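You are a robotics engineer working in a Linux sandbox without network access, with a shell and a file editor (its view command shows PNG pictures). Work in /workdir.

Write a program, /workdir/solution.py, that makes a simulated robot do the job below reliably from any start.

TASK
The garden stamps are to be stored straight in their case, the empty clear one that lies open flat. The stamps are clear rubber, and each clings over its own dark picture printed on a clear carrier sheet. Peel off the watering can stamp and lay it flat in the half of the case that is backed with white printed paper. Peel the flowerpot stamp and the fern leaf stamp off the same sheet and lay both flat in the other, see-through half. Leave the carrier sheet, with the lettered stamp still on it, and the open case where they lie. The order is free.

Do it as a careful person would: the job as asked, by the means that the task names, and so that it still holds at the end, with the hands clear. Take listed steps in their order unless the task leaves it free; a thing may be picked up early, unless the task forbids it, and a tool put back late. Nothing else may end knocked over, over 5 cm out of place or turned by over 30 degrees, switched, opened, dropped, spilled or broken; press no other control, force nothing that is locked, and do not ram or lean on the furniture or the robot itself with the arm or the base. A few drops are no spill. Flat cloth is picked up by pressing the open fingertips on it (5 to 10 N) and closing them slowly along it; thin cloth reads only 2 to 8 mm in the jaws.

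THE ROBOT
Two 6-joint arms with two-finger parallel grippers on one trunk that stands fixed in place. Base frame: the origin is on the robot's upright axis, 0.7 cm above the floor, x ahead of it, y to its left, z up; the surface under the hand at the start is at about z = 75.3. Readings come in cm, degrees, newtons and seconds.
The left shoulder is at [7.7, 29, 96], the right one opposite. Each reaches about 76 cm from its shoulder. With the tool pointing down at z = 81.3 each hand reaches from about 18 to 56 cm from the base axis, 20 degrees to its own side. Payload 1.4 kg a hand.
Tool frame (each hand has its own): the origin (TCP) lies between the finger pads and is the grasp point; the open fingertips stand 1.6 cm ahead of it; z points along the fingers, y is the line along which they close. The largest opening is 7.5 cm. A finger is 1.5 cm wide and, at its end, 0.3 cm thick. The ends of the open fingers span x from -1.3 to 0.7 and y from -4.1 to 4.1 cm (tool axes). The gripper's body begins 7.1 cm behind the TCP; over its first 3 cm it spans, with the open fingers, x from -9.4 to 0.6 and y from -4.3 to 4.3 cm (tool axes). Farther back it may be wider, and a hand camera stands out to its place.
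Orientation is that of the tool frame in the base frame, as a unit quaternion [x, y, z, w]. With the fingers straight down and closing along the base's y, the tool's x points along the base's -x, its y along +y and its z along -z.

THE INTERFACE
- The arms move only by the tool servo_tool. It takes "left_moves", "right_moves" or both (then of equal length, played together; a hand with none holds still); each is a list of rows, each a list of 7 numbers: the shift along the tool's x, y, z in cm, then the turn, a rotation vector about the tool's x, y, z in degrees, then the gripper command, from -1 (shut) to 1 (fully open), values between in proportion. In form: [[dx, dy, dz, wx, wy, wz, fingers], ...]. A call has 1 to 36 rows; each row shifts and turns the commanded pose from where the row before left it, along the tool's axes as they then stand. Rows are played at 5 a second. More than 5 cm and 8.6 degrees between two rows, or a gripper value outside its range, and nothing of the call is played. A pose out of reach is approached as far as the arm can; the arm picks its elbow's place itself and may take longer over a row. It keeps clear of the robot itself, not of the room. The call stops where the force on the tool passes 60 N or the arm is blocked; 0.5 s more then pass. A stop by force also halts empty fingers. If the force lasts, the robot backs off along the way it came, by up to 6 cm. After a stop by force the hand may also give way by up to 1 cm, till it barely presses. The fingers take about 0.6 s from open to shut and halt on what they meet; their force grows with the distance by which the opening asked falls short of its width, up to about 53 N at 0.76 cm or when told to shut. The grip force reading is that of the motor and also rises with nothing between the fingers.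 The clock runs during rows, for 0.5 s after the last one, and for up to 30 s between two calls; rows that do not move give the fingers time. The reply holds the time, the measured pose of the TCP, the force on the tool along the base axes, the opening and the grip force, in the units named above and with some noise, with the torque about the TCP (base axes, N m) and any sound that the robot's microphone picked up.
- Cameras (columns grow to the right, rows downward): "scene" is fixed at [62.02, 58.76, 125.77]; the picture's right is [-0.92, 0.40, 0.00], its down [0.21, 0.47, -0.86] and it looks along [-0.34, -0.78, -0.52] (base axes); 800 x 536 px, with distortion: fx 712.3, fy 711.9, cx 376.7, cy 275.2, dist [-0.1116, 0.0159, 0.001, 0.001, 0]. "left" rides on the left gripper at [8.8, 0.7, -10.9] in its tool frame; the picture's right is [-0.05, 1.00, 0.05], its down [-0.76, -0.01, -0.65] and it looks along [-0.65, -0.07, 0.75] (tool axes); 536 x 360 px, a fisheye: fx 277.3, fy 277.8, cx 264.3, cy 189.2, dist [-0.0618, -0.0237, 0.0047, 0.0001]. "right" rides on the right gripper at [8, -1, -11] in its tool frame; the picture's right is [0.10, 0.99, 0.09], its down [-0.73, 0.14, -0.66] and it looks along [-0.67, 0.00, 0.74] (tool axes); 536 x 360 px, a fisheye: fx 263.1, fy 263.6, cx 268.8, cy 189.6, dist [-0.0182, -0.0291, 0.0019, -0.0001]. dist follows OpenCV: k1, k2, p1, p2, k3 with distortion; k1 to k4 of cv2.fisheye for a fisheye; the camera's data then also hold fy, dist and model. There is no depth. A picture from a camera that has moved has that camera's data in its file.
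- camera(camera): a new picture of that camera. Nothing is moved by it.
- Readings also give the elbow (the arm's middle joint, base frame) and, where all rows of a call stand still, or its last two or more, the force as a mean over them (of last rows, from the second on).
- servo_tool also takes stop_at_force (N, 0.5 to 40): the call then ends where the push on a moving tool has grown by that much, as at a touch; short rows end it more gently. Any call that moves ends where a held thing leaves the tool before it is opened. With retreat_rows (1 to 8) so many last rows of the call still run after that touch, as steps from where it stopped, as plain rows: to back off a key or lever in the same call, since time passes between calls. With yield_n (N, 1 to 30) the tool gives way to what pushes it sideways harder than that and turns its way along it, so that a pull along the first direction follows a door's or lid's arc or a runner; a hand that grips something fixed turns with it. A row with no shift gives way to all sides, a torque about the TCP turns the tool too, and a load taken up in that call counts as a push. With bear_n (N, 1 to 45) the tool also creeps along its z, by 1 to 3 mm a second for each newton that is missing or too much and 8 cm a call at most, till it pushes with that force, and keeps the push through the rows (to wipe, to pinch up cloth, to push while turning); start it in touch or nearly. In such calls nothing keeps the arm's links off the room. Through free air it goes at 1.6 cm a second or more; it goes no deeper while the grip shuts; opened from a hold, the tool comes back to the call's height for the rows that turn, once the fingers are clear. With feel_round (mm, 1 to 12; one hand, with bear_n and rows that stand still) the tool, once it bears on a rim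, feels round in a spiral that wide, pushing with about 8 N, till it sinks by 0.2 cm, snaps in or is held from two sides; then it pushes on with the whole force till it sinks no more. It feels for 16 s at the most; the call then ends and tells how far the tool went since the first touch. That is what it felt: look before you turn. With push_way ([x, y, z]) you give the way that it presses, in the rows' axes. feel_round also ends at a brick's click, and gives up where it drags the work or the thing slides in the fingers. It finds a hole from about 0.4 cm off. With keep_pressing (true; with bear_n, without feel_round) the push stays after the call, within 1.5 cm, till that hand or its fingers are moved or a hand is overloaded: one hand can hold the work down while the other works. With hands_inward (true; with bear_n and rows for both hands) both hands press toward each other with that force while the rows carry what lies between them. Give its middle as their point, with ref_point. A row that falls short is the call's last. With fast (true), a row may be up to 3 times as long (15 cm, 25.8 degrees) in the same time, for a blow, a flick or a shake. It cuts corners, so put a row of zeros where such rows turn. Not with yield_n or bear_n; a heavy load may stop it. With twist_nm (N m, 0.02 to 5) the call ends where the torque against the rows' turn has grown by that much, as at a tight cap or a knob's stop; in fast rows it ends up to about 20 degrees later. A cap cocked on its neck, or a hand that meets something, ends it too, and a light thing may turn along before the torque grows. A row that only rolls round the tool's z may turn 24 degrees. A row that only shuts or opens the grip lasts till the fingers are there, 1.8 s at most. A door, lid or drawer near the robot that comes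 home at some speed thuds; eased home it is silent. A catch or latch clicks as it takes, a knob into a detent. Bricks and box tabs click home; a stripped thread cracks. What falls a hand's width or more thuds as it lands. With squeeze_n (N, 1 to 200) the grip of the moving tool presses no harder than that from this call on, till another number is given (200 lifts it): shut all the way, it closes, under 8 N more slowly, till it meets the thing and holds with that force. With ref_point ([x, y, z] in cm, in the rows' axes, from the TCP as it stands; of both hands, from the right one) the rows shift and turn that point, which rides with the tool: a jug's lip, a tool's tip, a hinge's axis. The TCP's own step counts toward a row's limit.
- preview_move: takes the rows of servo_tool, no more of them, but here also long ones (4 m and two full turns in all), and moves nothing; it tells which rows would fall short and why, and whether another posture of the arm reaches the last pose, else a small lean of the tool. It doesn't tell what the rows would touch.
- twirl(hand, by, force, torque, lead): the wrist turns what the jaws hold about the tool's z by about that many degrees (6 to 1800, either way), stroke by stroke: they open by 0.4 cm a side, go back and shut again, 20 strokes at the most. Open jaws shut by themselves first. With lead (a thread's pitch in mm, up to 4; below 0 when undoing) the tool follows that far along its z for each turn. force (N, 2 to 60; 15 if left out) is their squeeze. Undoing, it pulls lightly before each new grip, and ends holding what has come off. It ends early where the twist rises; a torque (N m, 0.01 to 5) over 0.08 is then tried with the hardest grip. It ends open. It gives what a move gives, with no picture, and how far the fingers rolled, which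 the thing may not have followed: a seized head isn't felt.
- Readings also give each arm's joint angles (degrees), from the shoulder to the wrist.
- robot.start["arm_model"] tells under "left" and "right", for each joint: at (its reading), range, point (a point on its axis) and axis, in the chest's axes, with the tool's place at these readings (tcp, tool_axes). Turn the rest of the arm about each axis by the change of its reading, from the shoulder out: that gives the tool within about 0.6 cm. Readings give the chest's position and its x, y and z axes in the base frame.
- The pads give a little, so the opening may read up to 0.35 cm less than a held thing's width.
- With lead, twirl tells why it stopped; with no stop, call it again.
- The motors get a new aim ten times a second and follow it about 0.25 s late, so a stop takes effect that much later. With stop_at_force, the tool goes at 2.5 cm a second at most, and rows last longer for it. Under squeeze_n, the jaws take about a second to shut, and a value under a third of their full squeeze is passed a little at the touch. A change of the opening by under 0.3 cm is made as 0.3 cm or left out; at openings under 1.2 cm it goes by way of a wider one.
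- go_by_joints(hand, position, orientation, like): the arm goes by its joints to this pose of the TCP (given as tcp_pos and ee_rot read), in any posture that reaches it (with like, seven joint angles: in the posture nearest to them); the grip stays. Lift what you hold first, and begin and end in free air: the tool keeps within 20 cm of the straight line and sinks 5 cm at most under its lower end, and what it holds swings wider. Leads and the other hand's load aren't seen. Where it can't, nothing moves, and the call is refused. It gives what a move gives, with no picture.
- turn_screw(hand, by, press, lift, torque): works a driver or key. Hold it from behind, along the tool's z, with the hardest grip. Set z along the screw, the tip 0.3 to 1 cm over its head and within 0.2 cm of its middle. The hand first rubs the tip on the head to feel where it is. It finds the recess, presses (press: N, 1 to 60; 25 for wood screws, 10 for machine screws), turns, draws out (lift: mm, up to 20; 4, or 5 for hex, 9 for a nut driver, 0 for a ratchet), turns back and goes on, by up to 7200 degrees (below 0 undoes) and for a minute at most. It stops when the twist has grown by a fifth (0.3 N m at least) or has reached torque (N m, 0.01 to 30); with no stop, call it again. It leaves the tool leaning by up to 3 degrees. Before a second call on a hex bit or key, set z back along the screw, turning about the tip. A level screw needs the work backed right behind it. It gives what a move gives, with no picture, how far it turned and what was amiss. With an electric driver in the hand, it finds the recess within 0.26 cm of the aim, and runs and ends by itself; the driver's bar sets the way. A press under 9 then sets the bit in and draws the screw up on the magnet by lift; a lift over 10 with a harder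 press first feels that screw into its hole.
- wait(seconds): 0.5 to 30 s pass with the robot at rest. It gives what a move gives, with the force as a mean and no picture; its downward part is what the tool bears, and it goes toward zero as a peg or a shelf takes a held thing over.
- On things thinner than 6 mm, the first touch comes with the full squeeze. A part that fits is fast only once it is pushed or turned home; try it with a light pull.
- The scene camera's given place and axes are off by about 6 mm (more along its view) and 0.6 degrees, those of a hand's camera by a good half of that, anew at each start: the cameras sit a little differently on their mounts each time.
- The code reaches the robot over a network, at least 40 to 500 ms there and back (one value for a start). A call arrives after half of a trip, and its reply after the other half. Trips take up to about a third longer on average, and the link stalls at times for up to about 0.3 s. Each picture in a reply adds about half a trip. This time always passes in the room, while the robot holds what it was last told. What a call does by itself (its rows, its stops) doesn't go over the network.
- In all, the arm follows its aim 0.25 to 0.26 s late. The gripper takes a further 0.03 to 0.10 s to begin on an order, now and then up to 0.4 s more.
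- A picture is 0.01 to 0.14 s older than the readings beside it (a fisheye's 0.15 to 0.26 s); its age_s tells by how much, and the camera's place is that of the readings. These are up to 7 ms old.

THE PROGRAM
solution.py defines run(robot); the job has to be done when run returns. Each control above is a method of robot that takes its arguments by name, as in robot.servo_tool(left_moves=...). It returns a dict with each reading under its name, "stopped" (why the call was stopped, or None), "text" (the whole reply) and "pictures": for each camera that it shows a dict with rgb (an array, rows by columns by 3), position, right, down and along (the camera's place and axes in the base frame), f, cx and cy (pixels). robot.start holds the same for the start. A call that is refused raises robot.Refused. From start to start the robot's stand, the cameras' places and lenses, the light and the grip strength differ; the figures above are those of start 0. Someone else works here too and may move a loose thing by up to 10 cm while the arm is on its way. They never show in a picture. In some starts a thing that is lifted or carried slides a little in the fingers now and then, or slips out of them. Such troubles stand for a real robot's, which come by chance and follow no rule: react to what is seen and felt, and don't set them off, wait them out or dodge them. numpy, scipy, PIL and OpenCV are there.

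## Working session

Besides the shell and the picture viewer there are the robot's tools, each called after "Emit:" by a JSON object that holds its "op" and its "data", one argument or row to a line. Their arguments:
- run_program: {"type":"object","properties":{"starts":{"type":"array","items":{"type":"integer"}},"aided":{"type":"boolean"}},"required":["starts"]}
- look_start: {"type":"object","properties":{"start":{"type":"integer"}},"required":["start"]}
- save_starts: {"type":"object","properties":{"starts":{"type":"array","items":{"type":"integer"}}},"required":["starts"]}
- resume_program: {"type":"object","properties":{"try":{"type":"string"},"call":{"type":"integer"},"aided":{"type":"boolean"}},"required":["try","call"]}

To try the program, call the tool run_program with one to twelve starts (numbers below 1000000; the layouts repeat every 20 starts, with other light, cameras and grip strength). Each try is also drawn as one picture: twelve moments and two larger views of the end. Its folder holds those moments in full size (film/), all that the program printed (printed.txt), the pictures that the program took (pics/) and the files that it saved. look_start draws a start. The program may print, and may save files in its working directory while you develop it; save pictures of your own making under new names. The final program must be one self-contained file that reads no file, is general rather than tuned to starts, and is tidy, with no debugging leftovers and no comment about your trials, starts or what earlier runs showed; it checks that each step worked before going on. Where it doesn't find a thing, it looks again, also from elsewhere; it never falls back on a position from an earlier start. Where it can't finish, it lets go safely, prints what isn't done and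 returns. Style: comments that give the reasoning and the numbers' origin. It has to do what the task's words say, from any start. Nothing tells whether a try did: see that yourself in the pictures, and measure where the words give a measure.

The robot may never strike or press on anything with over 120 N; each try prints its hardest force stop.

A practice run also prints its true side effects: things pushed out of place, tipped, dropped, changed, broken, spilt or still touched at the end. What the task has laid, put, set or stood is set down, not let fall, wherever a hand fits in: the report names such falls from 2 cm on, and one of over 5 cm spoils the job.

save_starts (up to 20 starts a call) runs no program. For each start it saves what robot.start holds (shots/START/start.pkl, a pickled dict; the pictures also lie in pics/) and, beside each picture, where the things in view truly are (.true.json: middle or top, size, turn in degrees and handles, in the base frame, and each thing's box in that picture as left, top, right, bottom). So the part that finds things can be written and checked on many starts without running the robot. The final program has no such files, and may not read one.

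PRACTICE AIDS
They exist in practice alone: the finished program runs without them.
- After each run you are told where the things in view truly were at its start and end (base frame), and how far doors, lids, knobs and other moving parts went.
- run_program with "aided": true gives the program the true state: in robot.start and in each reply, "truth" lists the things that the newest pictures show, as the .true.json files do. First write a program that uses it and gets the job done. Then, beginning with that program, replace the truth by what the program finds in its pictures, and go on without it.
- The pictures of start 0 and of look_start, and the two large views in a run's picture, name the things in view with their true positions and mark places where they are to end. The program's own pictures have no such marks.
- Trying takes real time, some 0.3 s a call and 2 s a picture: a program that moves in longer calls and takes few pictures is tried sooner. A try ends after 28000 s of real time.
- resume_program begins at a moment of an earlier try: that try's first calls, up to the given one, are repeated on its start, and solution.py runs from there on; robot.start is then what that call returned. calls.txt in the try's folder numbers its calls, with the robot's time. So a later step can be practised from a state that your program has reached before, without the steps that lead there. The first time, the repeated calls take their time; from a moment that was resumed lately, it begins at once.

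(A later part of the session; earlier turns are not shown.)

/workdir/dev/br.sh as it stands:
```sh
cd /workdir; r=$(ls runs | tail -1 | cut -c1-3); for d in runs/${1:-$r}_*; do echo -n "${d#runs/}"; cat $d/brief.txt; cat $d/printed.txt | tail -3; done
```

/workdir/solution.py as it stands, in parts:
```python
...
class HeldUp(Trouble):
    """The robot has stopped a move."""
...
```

```bash
cd /workdir && cat dev/src_v8/*.py > solution.py; sh dev/br.sh 042 | grep -v '^END' | cut -c1-230
```

```text
042_start124
0 fern: 
 X _(0.0,0.0,-0) _s5^1.7(-0.2,0.1,-0) _+ l36 sh-1.9,-1.4 
 V _s3^1.5+ l33 sh0.0,-0.2 
 W _(-0.1,0.1,-0) _s4^1.6(0.0,0.1,-0) _s3^1.6h5.4_(0.0,0.1,1) _s6^1.4(0.0,-0.5,1) __(-0.0,0.0,0) l31 sh0.0,-0.5 
 X _s4^1.6(-0.1,-0.3,0) _(-0.0,0.0,1) _s3^0.3(-0.0,0.0,-0) _s6^1.5(-0.5,-0.0,1) _s0^0.3(0.0,0.0,0) l33 sh0.3,0.0 
 V _s5^0.3(0.0,0.0,0) _s3^0.3(-0.1,0.0,0) _s1^0.3(0.1,-0.0,0) _s2^1.5+ l32 sh0.7,-0.1 
 W _s5^1.5h5.5_(-0.1,-0.1,1) _s5^0.3h4.8(0.2,-0.1,-1) _s3^1.3h4.8(0.6,-0.7,11) _s4^1.6h5.5_(0.1,0.2,-1) _s4^0.3(0.0,0.0,-0) l33 sh0.7,-0.2 
 X _s3^1.5(-0.4,0.0,1) _s2^0.3(-0.0,0.0,0) _s4^1.5(-0.6,0.1,1) __(0.2,0.0,7) __(0.1,-0.0,0) l31 sh0.5,-0.1 
 V _(0.0,0.0,0) _s0^0.3(0.0,0.0,0) _s0^0.3(-0.1,0.0,-1) ___s1^0.3(0.1,-0.6,-5) _s3^1.6+ l40 sh2.8,0.5 
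 W _s4^1.6h5.2(0.1,0.3,-0) _(-0.0,0.0,-0) _s4^0.3(-0.5,-0.5,-9) _+ l39 sh-2.0,-0.7 
 042_start126
0 fern: 
 W _s5^1.5h5.5_s5^0.3h5.3(0.1,0.3,-0) _s3^1.3h5.5_s3^0.3h5.2(0.0,0.1,2) _s4^1.4h5.5_s1^0.3h5.2(-0.0,-0.4,0) _s2^1.3h4.7(0.7,0.0,15) _s6^1.5(-0.9,2.9,-2)z l27 sh0.1,-1.3 
 X __(-1.6,-2.8,35)z _+ l23 sh-0.1,0.3 
 V _(-0.9,-5.2,-152)z _+ l17 sh0.1,0.9 
Refused: row 20 steps farther than a row can; nothing moved
042_start140
0 fern: 
 V _s4^1.5+ l28 sh0.0,0.0 
 W _s5^1.6h5.5__s1^0.4h5.0(0.2,0.4,1) _s4^1.6h5.5_s0^0.4h4.8(0.0,0.3,-0) _s3^0.4h5.2(0.0,0.0,-1) _s3^1.6+ l27 sh-0.1,-1.2 
 X _+ l28 sh0.0,0.0 
 V _s4^0.4+ l28 sh-0.1,0.0 
 W __s0^0.4h5.1(0.1,-0.0,-0) _s0^1.5+ l27 sh-0.1,0.3 
 X _s3^0.4(-0.1,-0.0,-1) _s5^1.5(-0.2,0.2,1) _s2^0.4(-0.0,0.0,0) _s0^0.4(-0.0,0.0,0) _s3^1.5(-0.1,0.2,0) l28 sh0.0,-0.4 
 V _s3^0.4h4.7(0.0,0.1,0) _s5^0.4(-0.0,0.0,0) _s4^0.4h4.9(-0.0,0.0,0) _s5^1.5+ l26 sh0.1,-0.1 
 W _s0^0.4h4.6(-0.0,0.0,0) _s0^0.4h5.0(0.0,0.0,0) _s5^1.7h5.3__s1^1.5+ l24 sh-0.1,-0.1 
 X _s6^0.4(-0.1,0.0,-0) ___s3^1.4(-0.1,0.0,-0) _+ l27 sh0.0,0.0 
 042_start144
0 fern: 
 X _s3^0.3(0.1,-0.1,3) _s2^1.4(-0.6,-0.4,-2) _(-0.5,-0.3,-11) _s4^1.5(-0.4,-0.0,0) _s4^1.4(-0.4,-0.4,1) l37 sh-0.6,-1.3 
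 V _+ l34 sh-0.1,-0.1 
 W _s3^0.4h5.5_s0^0.3h5.3_(0.1,-0.1,-0) __s4^1.6h5.5_(0.1,0.4,-0) _s0^0.3h5.0(-0.1,0.0,-0) _s3^1.5h5.5__s3^1.3+ l34 sh-0.8,-0.7 
 X _s6^1.5(-0.6,0.0,-1) _(0.9,-2.1,6) _(1.1,1.0,-16) _s3^1.8(-0.4,-0.2,1) _s4^1.5(-0.6,-0.2,0) l37 sh-0.4,-0.4 
 V _s6^0.7h5.0(-0.2,-0.3,2) _s2^1.4+ l32 sh-0.4,-0.2 
 W _s5^0.3h5.4_s1^1.3+ l30 sh-0.1,-0.1 
 X _s5^1.4(-0.6,-0.0,1) _+ l28 sh-0.1,-0.1 
 V _s4^1.6+ l31 sh0.0,0.1 
 W _s2^0.3h5.5_s2^0.3h4.8(0.1,-0.0,-0) _s4^1.6+ l31 sh-0.3,-0.3 
 042_start57
0 fern: 
 V _s5^0.4(0.0,0.0,-0) _s2^1.4+ l39 sh-0.2,-1.2 
 W _(-0.8,-0.2,-1) ___s6^1.5h5.3(0.2,-0.2,4) ___s5^0.4h5.5(0.0,0.0,0) _s6^0.4h5.1(0.0,0.0,-1) _s4^1.5h5.5__s4^1.4(0.7,-0.1,-2) l26 sh-2.4,-0.7 
 X _(1.3,-1.7,20) _s6^0.9(0.2,-0.3,-13) _+ l30 sh0.7,0.2 
 V _+ l31 sh-0.1,0.0 
 W _s5^0.4h5.1(0.1,0.0,-0) _s8^0.4h5.5_s0^0.4h4.9(-0.0,0.1,-0) _s3^1.5h5.2(0.3,0.1,8) ___s5^0.4h5.5(0.1,0.2,5) _s6^0.4(0.7,-0.1,-13) l31 sh1.5,-0.6 
 X _s2^1.6(-0.9,0.1,6) _s4^1.6(-0.3,0.1,0) _s4^1.5(-0.8,-0.3,3) _s4^1.7(-0.5,0.2,1)z _+ l28 sh-0.4,-0.5 
 V _(0.7,-0.7,25) _(0.4,-0.1,5) _s0^0.4(0.1,0.0,-0) _s4^1.6+ l33 sh0.7,-0.2 
 W _s5^2.1h4.8(0.6,-0.4,11) _s3^1.7h5.5__(0.1,0.4,-0) _s4^1.6h4.8(0.3,0.3,2) _s3^1.6h5.5__s2^1.3+ l35 sh0.2,-0.7 
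 X _s4^1.6(-0.8,-0.7,1) _+ l32 sh-0.2,-0.1 
 042_start9
0 fern: 
 V _s3^1.5+ l33 sh0.1,-0.3 
 W _s2^1.5h5.4_(0.0,0.3,2) _s7^0.4h5.5_s6^1.5h4.4(0.2,-1.0,-1) _s3^0.4h5.4_(0.1,-0.1,1) _(-0.1,0.1,-1) __(0.0,-0.0,1) l37 sh1.5,-1.0 
 X _s7^0.4(-0.0,0.0,-0) _s7^0.4(-0.0,0.0,-0) _s6^0.4(0.0,0.0,-0) _s7^0.4(-0.0,-0.1,-0) _s8^0.4(0.0,0.1,-0) l43 sh0.6,0.0 
 V _s5^0.4(0.0,0.0,-0) _s2^1.6+ l42 sh0.3,-0.2 
 W _(0.6,-0.6,16) _s4^1.7(0.2,0.3,1) ___s3^1.6(0.8,0.7,-23) _+ l43 sh0.9,0.0 
 X _(-0.0,-0.1,1) _(0.0,0.1,-1) _s3^1.5(-0.0,-0.8,1) _+ l40 sh-1.1,-0.6 
 V _(0.3,-0.0,-5) _+ l41 sh0.8,0.0 
 W _s5^1.6h5.5__(0.1,-0.5,1) _s4^0.3(-0.1,-0.1,-1) _(0.0,0.1,-0) _s3^1.3h5.0(-0.1,0.3,10) _s3^0.3h5.2(0.1,-0.1,-4) l43 sh-0.1,0.1 
 X _s2^1.6(-0.5,0.3,-1) _s0^0.3(0.0,-0.0,0) ___s2^0.3(-0.0,0.0,2) _s3^0.4(0.4,0.2,-9) _s2^1.4(-0.6,0.3,1) l41 sh0.0,-0.2 
 
```

```bash
cd /workdir
cat > dev/t42.py <<'EOF'
import re, glob, sys, numpy as np, collections
tot = collections.defaultdict(list); big = []
for d in sorted(glob.glob('runs/042_*')):
    last, seg = None, None
    for l in open(d + '/say.txt'):
        m = re.match(r'(\d+) (\w) (\w+) .* sh([-\d.]+),([-\d.]+),', l)
        if not m: continue
        n, who, p = int(m[1]), m[3], np.array([float(m[4]), float(m[5])])
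        if seg is None or seg[0] != who:
            if seg:
                dp = last - seg[2]; tot[seg[0]].append(dp)
                if np.hypot(*dp) > .65: big.append(f'{d[14:]}@{seg[1]}-{n-1} {seg[0]} {dp.round(1)}')
            seg = (who, n, last if last is not None else p)
        last = p
for k, v in tot.items():
    v = np.array(v)
    if abs(v).sum() > 1: print(k, len(v), 'sum', v.sum(0).round(1), 'rms', np.sqrt((v ** 2).mean(0)).round(2))
print('; '.join(big))
EOF
python3 dev/t42.py
```

```text
touch_down 341 sum [5.5 2.4] rms [0.05 0.03]
lift_off 341 sum [-0.9 -0.5] rms [0.05 0.03]
stand_on 270 sum [2.8 2.8] rms [0.06 0.04]
pinch 300 sum [-1.5 -6.9] rms [0.19 0.13]
work_loose 132 sum [ -3.7 -12. ] rms [0.15 0.22]
let_go 244 sum [0.7 2. ] rms [0.02 0.05]
124@59-69 pinch [-1.  -0.3]; 124@2374-2385 pinch [-1.  -0.3]; 126@83-90 work_loose [ 0.  -0.7]; 57@37-43 work_loose [-0.3 -0.6]; 57@452-459 work_loose [-0.9  0.1]; 57@1546-1548 work_loose [-0.3 -0.6]; 9@136-140 work_loose [ 0.2 -0.7]; 9@509-522 pinch [-1.1  0. ]; 9@1464-1474 pinch [-1.3 -0.1]; 9@1949-1959 pinch [-0.9  0.4]; 9@2031-2037 work_loose [ 0.3 -0.9]; 9@2115-2126 pinch [ 0.7 -0.2]
```

```bash
cd /workdir && f(){ awk -v a=$2 -v b=$3 '$1>=a && $1<=b && $1 ~ /^[0-9]+$/' runs/042_start$1/say.txt | sed -E 's/ t[0-9]+ z/ z/; s#/[-0-9.,]+##; s/fern//' | cut -c1-135; }; f 124 55 70; echo; f 9 1461 1475
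```

```text
56 r touch_down 64.16,1.90,78.80 a5.3,42.6,0.3 e0.2,-0.1,1.1 F-8,-6,2 w6.48,0 (2.1,-4.3) y0 z0.0-0.3 sh0.0,0.0,0.0
58 r stand_on 64.03,1.82,78.53 a5.3,41.9,0.3 e3.1,1.6,4.9 F6,5,6 w6.48,0 (2.1,-4.3) y0 z0.0-0.3 sh-0.1,0.0,0.0
59 r pinch 63.97,1.80,78.53 a5.3,41.7,0.2 e3.1,1.6,4.9 F-3,-2,5 w6.0,1 (2.1,-4.3) y0 z0.0-0.3 sh-0.1,0.0,0.0
60 r pinch 63.93,1.84,78.49 a5.3,41.8,0.3 e3.0,1.6,4.9 F4,3,6 w5.72,1 (2.1,-4.3) y0 z0.0-0.3 sh-0.1,0.0,0.0
61 r pinch 64.02,1.84,78.54 a5.5,41.8,0.2 e3.1,1.6,4.9 F2,2,5 w5.2,2 (2.0,-4.4) y0 z0.0-0.3 sh-0.2,0.0,0.0
62 r pinch 64.12,1.87,78.53 a5.3,42.2,0.3 e3.2,1.7,4.9 F5,4,6 w4.92,3 (2.0,-4.4) y0 z0.0-0.3 sh-0.2,0.0,0.0
63 r pinch 64.67,1.99,79.10 a4.8,43.7,0.8 e0.0,0.0,0.0 F0,0,1 w4.64,0 (2.1,-4.3) y0 z0.0-0.3 sh-0.3,-0.1,0.0 stopped in row 2 (right ha
64 r pinch 63.90,1.84,78.50 a5.2,41.8,0.1 e3.0,1.6,4.9 F-10,-6,6 w4.64,0 (2.1,-4.3) y0 z0.0-0.3 sh-0.6,-0.2,0.0
65 r pinch 64.49,1.94,79.11 a4.8,43.3,0.6 e0.0,0.0,0.0 F-1,-1,-1 w4.36,0 (2.1,-4.3) y0 z0.0-0.3 sh-0.7,-0.2,0.0 stopped in row 2 (right
66 r pinch 63.84,1.74,78.48 a5.3,41.2,0.1 e2.9,1.5,4.9 F-5,-4,6 w4.36,0 (2.1,-4.3) y0 z0.0-0.3 sh-1.0,-0.3,0.0
67 r pinch 63.87,1.79,78.48 a5.4,41.3,0.3 e3.0,1.6,4.9 F0,-0,6 w4.08,2 (2.1,-4.3) y0 z0.0-0.3 sh-1.0,-0.3,0.0
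68 r pinch 63.95,1.82,78.50 a5.5,41.6,0.2 e3.1,1.6,4.9 F3,2,6 w3.8,1 (2.0,-4.4) y0 z0.0-0.3 sh-1.1,-0.3,0.0
69 r pinch 63.96,1.83,78.49 a5.5,41.5,0.2 e3.1,1.6,4.9 F-8,-6,7 w3.52,1 (2.0,-4.4) y0 z0.0-0.3 sh-1.1,-0.3,0.0
70 r lift_off 63.92,1.74,78.87 a5.6,41.2,0.1 e-0.0,-0.1,0.4 F-6,-4,1 w3.48,0 (2.1,-4.3) y0 z0.0-0.3 sh-1.3,-0.4,0.0

1461 l touch_down 64.70,1.46,76.53 a1.7,42.7,-0.2 e0.5,0.0,1.5 F3,-2,1 w6.51,0 (1.3,-4.2) y-1 z0.0-0.4 sh3.6,-1.0,0.0
1463 l stand_on 64.61,1.64,76.29 a1.6,42.7,0.0 e3.2,-1.3,4.6 F6,-4,6 w6.51,0 (1.3,-4.2) y-1 z0.0-0.4 sh3.5,-1.0,0.0
1464 l pinch 64.53,1.73,76.26 a1.8,42.6,0.1 e3.1,-1.2,4.6 F-5,3,5 w5.99,0 (1.2,-4.2) y-1 z0.0-0.4 sh3.5,-1.0,0.0
1465 l pinch 64.57,1.72,76.27 a1.5,42.7,0.1 e3.2,-1.2,4.6 F5,-3,6 w5.7,2 (1.2,-4.2) y-1 z0.0-0.4 sh3.5,-1.0,0.0
1466 l pinch 64.58,1.70,76.28 a1.8,42.8,0.1 e3.2,-1.2,4.6 F-5,2,6 w5.25,3 (1.2,-4.2) y-1 z0.0-0.4 sh3.4,-1.1,0.0
1467 l pinch 65.02,1.67,76.79 a2.0,43.9,-0.3 e0.0,0.0,0.0 F-2,1,-1 w4.96,0 (1.2,-4.2) y-1 z0.0-0.4 sh3.3,-1.1,0.0 stopped in row 1 (lef
1468 l pinch 64.48,1.52,76.23 a1.5,42.2,0.1 e3.1,-1.4,4.6 F4,-1,6 w4.96,1 (1.3,-4.2) y-1 z0.0-0.4 sh3.1,-1.1,0.0
1469 l pinch 64.44,1.54,76.24 a1.5,42.1,0.1 e3.0,-1.3,4.6 F-5,3,5 w4.7,3 (1.2,-4.2) y-1 z0.0-0.4 sh3.0,-1.1,0.0
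1470 l pinch 65.08,1.60,76.63 a2.0,44.1,-0.4 e0.0,0.0,0.0 F11,-7,-0 w4.48,0 (1.3,-4.2) y-1 z0.0-0.4 sh2.8,-1.1,0.0 stopped in row 2 (le
1471 l pinch 64.25,1.59,76.22 a1.6,41.6,0.2 e2.9,-1.3,4.6 F-5,4,7 w4.48,0 (1.2,-4.3) y-1 z0.0-0.4 sh2.5,-1.0,0.0
1472 l pinch 64.23,1.60,76.23 a1.5,41.3,0.3 e2.8,-1.3,4.6 F-6,5,6 w3.96,2 (1.3,-4.2) y-1 z0.0-0.4 sh2.3,-1.1,0.0
1473 l pinch 64.28,1.61,76.23 a1.6,41.5,0.4 e2.9,-1.3,4.6 F4,-2,6 w3.66,1 (1.2,-4.2) y-1 z0.0-0.4 sh2.3,-1.1,0.0
1474 l pinch 64.28,1.63,76.23 a1.6,41.5,0.4 e2.9,-1.3,4.6 F-2,2,6 w3.4,0 (1.3,-4.2) y-1 z0.0-0.4 sh2.2,-1.1,0.0
1475 l lift_off 64.35,1.66,76.58 a1.6,41.3,0.5 e0.1,0.0,0.3 F8,-3,0 w3.37,0 (1.3,-4.2) y0 z0.0-0.4 sh2.1,-1.1,0.0
```

```bash
cd /workdir && wc -l src/*.py && diff <(cat dev/src_v8/*.py) solution.py && echo same_as_v8
```

```text
   82 src/a_geometry.py
  118 src/b_things.py
  264 src/c_vision.py
  274 src/d_hand.py
  458 src/e_job.py
 1196 total
same_as_v8
```

```bash
cd /workdir && cat src/d_hand.py
```

```text
# ------------------------------------------------------------------------------ the hands

# The nib is the fingertips' corner on the camera's side (tool frame). It is their lowest point
# when they lean away from the robot, so all poses of a hand are poses of its nib.
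NIB = np.array([0.6, 0.0, 1.6])
WIDE_OPEN = 7.5
JAW_STIFFNESS = 53 / 0.76  # N for each cm by which the jaws are kept from the opening asked


def stance(position, yaw, lean):
    """The nib's pose with the fingers closing across the heading `yaw` and leaning along it."""
    return pose(position, turn([0, 0, yaw]) @ turn([0, 180 - lean, 0]))


def clear_of_trunk(nib):
    """Whether the hand's camera keeps off the shelf on the robot's trunk, as the robot demands.

    Else it shortens small rows without a word. The measures are those at which preview_move objects:
    the camera's middle within 3.8 cm of a block that reaches to x = 14.5 and up to z = 82.8.
    """
    x, _, z = apply(nib, [8.2, 0, -12.5])
    return np.hypot(max(x - 14.5, 0), max(z - 82.8, 0)) > 4.1


def gripper_blocks(width, margin=0.25):
    """Convex blocks, in the nib's frame, that cover the fingers and the gripper's body in its camera's picture."""
    sections = [(margin, 1.2, 0.25), (-2.4, 2.6, 0.6), (-6.5, 6.5, 2.4), (-8.7, 10, 2.4)]  # z, breadth, thickness
    for side in (1, -1):
        for pair in zip(sections, sections[1:]):
            yield [(x, side * (width / 2 + y), z) for z, breadth, thickness in pair
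                   for x in (margin, -breadth - margin) for y in (-margin, thickness + margin)]
    yield [(x, y, z) for x in (0.3, -10.5) for y in (-5, 5) for z in (-8, -12)]


def fit_fingers(view, mount, width):
    """Shifts the camera's mount till drawn fingertips cover the seen ones. Returns misfit and mount."""
    def silhouette(shift, side, pixels):
        # A finger's wedge as the camera shows it: z, span in x, span in y beyond the opening.
        sections = ((0, (0, -1.08), (0.035, 0.3)), (-2.4, (0.06, -3.3), (0.035, 0.69)))
        wedge = [(x, side * (width / 2 + y), z) for z, xs, ys in sections for x in xs for y in ys]
        corners = view.pixels(wedge, pose(shift) @ mount)
        hull = corners[cv2.convexHull(np.float32(corners), returnPoints=False)[:, 0]]
        sides = np.roll(hull, -1, axis=0) - hull
        normals = sides[:, ::-1] * [1, -1] / norm(sides, axis=1)[:, None]
        outside = (pixels @ normals.T - (hull * normals).sum(axis=1)).max(axis=-1)
        return cv2.GaussianBlur(np.clip(0.5 - outside, 0, 1), (0, 0), 0.9)

    def misfit(shift):
        errors = []
        for side, pixels in patches:
            grey, inside = view.grey[pixels[..., 1], pixels[..., 0]].ravel(), silhouette(shift, side, pixels).ravel()
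            ramp = (pixels - pixels.mean(axis=(0, 1))).reshape(-1, 2)  # the background may shade off
            terms = np.c_[inside, 1 - inside, (1 - inside)[:, None] * ramp]
            levels = np.linalg.lstsq(terms, grey, rcond=None)[0]
            errors.append((terms @ levels - grey) / max(levels[1] - levels[0], 1))
        return np.concatenate(errors)

    tips = np.array([[0, width / 2, 0], [0, -width / 2, 0]])
    seen, patches = view.pixels(tips, mount), []
    for side, tip in zip((1, -1), seen):  # each dark tip is sought within 25 pixels, some 1.3 cm
        u, v = np.int32(tip.round())
        pixels = np.dstack(np.meshgrid(np.arange(u - 16, u + 17), np.arange(v - 8, v + 22)))
        scores = cv2.matchTemplate(view.grey[v - 33:v + 47, u - 41:u + 42],
                                   -np.float32(silhouette(np.zeros(3), side, pixels)), cv2.TM_CCOEFF_NORMED)
        offset = np.array(cv2.minMaxLoc(scores)[3]) - 25
        tip += offset
        patches.append((side, pixels + offset))
    rough = least_squares(lambda shift: (view.pixels(tips, pose(shift) @ mount) - seen).ravel(), np.zeros(3)).x
    fit = least_squares(misfit, rough, loss='soft_l1', f_scale=0.1, max_nfev=20)
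    return float(fit.fun.std()), pose(fit.x) @ mount


class Arm:
    """One arm's kinematics and springiness."""
    JOINTS = [0, 1, 3, 4, 5, 6]  # the third of the seven readings is a fixed joint
    STIFFNESS = np.array([8000, 8000, 8000, 1000, 1000, 1000])  # N cm per radian: torque over lag

    def __init__(self, start, side):
        model = start['arm_model'][side]
        chest = pose(start['chest position'], np.array(start['chest axes']).T)
        self.zero = np.array(model['at'])[self.JOINTS]
        self.points = apply(chest, model['point'])[self.JOINTS]
        self.axes = np.array(model['axis'])[self.JOINTS] @ chest[:3, :3].T
        self.nib = chest @ pose(model['tcp'], np.array(model['tool_axes']).T) @ pose(NIB)
        self.low, self.high = (np.array(model['range'])[self.JOINTS] + [3, -3]).T
        self.low[2] = 22  # the elbow is straight at 14 degrees

    def forward(self, angles):
        """The nib's pose and its Jacobian."""
        frame, points, axes = np.eye(4), [], []
        for point, axis, rotation in zip(self.points, self.axes, turn(self.axes * (angles - self.zero)[:, None])):
            points.append(apply(frame, point))
            axes.append(frame[:3, :3] @ axis)
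            frame = frame @ pose(point - rotation @ point, rotation)
        nib = frame @ self.nib
        return nib, np.vstack([np.cross(axes, nib[:3, 3] - points).T, np.transpose(axes)])

    def solve(self, target, angles=(30, 50, 70, 40, 90, 0)):
        """The allowed angles that come nearest to `target`, by default from the posture with the elbow up."""
        angles, weight = np.float64(angles), np.array([1, 1, 1, 20, 20, 20])  # 20 cm: the hand's length
        for _ in range(30):
            nib, jacobian = self.forward(angles)
            error = np.r_[target[:3, 3] - nib[:3, 3], np.radians(turn_vector(target[:3, :3] @ nib[:3, :3].T))]
            room = np.radians(np.clip([self.low - angles, self.high - angles], -20, 20))
            step = np.degrees(lsq_linear(jacobian * weight[:, None], error * weight, tuple(room), 'bvls').x)
            angles = angles + step
            if abs(step).max() < 0.05:
                break
        return angles

    def reaches(self, target):
        """Whether `target` leaves every joint some room for corrections."""
        angles = self.solve(target)
        return clear_of_trunk(target) and min((angles - self.low).min(), (self.high - angles).min()) > 4

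    def straining(self, held, force, moment=(0, 0, 0)):
        """The aim that makes the nib, held at `held`, exert just this force and moment.

        Simply aiming lower would also push sideways, and drag the light mat along.
        """
        angles = self.solve(held)
        torques = self.forward(angles)[1].T @ np.r_[force, moment]
        return self.forward(angles + np.degrees(torques / self.STIFFNESS))[0]


class Hand:
    """One gripper. `aim` is its commanded pose, `read` the motors' reading, `nib` where it truly is."""

    def __init__(self, robot, side, hands):
        self.robot, self.side, self.hands = robot, side, hands
        self.arm = Arm(robot.start, side)
        self.note(robot.start)
        self.aim, self.opening = self.read, WIDE_OPEN
        self.load = None  # the flat width of the stamp between the jaws
        self.mount = self.given_mount = inv(self.read) @ View(robot.start['pictures'][side]).pose
        self.twist = np.eye(3)  # the reading's error of tilt, in the tool's axes

    def note(self, reply):
        rotation = Rotation.from_quat(reply[f'{self.side}_ee_rot']).as_matrix()
        self.read = pose(reply[f'{self.side}_tcp_pos'], rotation) @ pose(NIB)
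        self.width, self.grip_force = reply[f'{self.side}_gripper_width'], reply[f'{self.side}_grip_force']
        # A stop, or a pose that the robot misses by more than the arm is ever strained, moves its aim.
        missed = f'{self.side} hand out of reach' in reply['text'] and norm(self.lag) > 5
        if missed or 'commanded pose is now' in reply['text']:
            self.aim = self.read

    @property
    def lag(self):
        return (self.read - self.aim)[:3, 3]

    @property
    def nib(self):
        return self.read @ pose(rotation=self.twist)

    @property
    def camera(self):
        return self.nib @ self.mount

    @property
    def resisted(self):
        """Whether something keeps the jaws apart. Flat rubber does; arched rubber is too soft."""
        return self.width > self.opening + 0.15 and self.grip_force > 7  # sliding fingertips cost up to 6 N

    def as_read(self, target):
        return target @ pose(rotation=self.twist.T)

    def send(self, aim, pace=2.5, swing=6, rest=0, **options):
        """Moves the aim straight to `aim`, by `pace` cm and `swing` degrees a row, within the arm's reach."""
        way, spin = aim[:3, 3] - self.aim[:3, 3], turn_vector(self.aim[:3, :3].T @ aim[:3, :3])
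        count = int(np.clip(np.ceil(max(norm(way) / pace, norm(spin) / swing)), 1, 36 - rest))
        fingers = float(np.clip(2 * self.opening / WIDE_OPEN - 1, -1, 1))
        rows, last, angles = [], self.aim, self.arm.solve(self.aim)
        for share in np.arange(1, count + 1) / count:
            angles = self.arm.solve(pose(self.aim[:3, 3] + share * way, self.aim[:3, :3] @ turn(share * spin)), angles)
            here = self.arm.forward(angles)[0]
            step = pose(NIB) @ inv(last) @ here @ pose(-NIB)
            rows.append([*step[:3, 3].tolist(), *turn_vector(step[:3, :3]).tolist(), fingers])
            last = here
        reply = self.robot.servo_tool(**{f'{self.side}_moves': rows + rest * [[0] * 6 + [fingers]]}, **options)
        self.aim = last
        for hand in self.hands:
            hand.note(reply)
        return reply

    def bring(self, aim, **how):
        """As `send`, but all the way: the robot takes a stamp that gives in the jaws for a lost one, and stops."""
        for _ in range(5):
            stopped = self.send(aim, **how)['stopped']
            if not stopped:
                return
            if 'held thing' not in stopped:
                break
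        raise HeldUp(f'the {self.side} arm is held up ({stopped})')

    def go(self, target, **how):
        self.bring(self.as_read(target), **how)

    def float_to(self, target, **how):
        """Comes to rest in free air, and checks there that the robot's aim is still the one kept here.

        Friction and sag make the arm lag by up to 1.5 cm, and by more only for a moment.
        """
        self.go(target, rest=2, **how)
        lags = []
        for rise in (1.5, -1.5, 0):
            if norm(self.lag) < 1.8:
                return
            lags.append(self.lag)
            self.nudge([0, 0, rise], pace=0.3, rest=2)
        self.aim = pose(np.mean(lags, axis=0)) @ self.aim
        self.go(target, rest=2)

    def nudge(self, way, spin=(0, 0, 0), **how):
        self.bring(pose(self.aim[:3, 3] + way, turn(spin) @ self.aim[:3, :3]), **how)

    def set_fingers(self, opening, rest=1, **options):
        self.opening = opening
        self.bring(self.aim, rest=rest, **options)

    def look(self):
        view = View(self.robot.camera(camera=self.side)['pictures'][self.side])
        self.read = view.pose @ inv(self.given_mount)
        for block in gripper_blocks(self.width):
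            view.hide(block, self.mount)
        return view

    def can_work_at(self, target):
        """Whether the arm has the room to press at `target` and to rise from it."""
        return all(self.arm.reaches(self.as_read(raised(target, height))) for height in (-1.5, 3.5))

    def lean_at(self, position, yaw, wish, otherwise=None):
        """The lean nearest to `wish` at which the hand can work at `position`.

        More lean lengthens the reach, but past 48 degrees the hand's camera would meet the desk.
        Less lean takes the camera away from the trunk.
        """
        for lean in sorted(range(-8, 49, 2), key=lambda lean: abs(lean - wish)):
            if self.can_work_at(stance(position, yaw, lean)):
                return lean
        return otherwise

    def touch_down(self, where):
        """Sinks onto the surface, steering out the joints' lag. Returns the miss.

        `where` gives the nib's target, anew at each step. The force reading is mostly friction,
        so the touch is known by the nib no longer following its aim.
        """
        target, stalled, trail = where(), 0, []
        for _ in range(30):
            miss, height = (self.nib - target)[:3, 3], self.read[2, 3]
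            spin = turn_vector(target[:3, :3] @ self.nib[:3, :3].T)
            gain = 0.6 if miss[2] > 0.35 else 0  # steering in touch would drag the work
            drop = 0.6 if miss[2] > 1.5 else 0.4
            self.nudge([*(-gain * miss[:2]), -drop], 0.7 * gain * spin, pace=0.12, swing=0.5)
            stalled = stalled + drop if height - self.read[2, 3] < 0.3 * drop else 0
            target = where()
            trail.append((self.nib - target)[:3, 3])
            # Joint friction alone can hold the nib back for 1 cm of aim, or 2 cm after it has risen,
            # so the higher it stands above the expected surface, the longer it has to stall.
            if stalled > np.interp(trail[-1][2], (0.15, 0.2, 0.6, 1.5), (0.3, 1.1, 1.1, 3)):
                break
        # The fingertips stay where they first touched, though the reading creeps on as the arm flexes.
        return next(miss for miss in trail if miss[2] < trail[-1][2] + 0.15)

    def lift_off(self):
        """Takes the strain off the arm, then rises just clear, so that the fingers drag nothing along."""
        height = self.read[2, 3]
        self.bring(self.read, pace=0.4, swing=1.5)
        for _ in range(6):
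            self.nudge([0, 0, 0.4])
            if self.read[2, 3] > height + 0.45:  # the first 0.3 cm are only the arm unbending
                break
```

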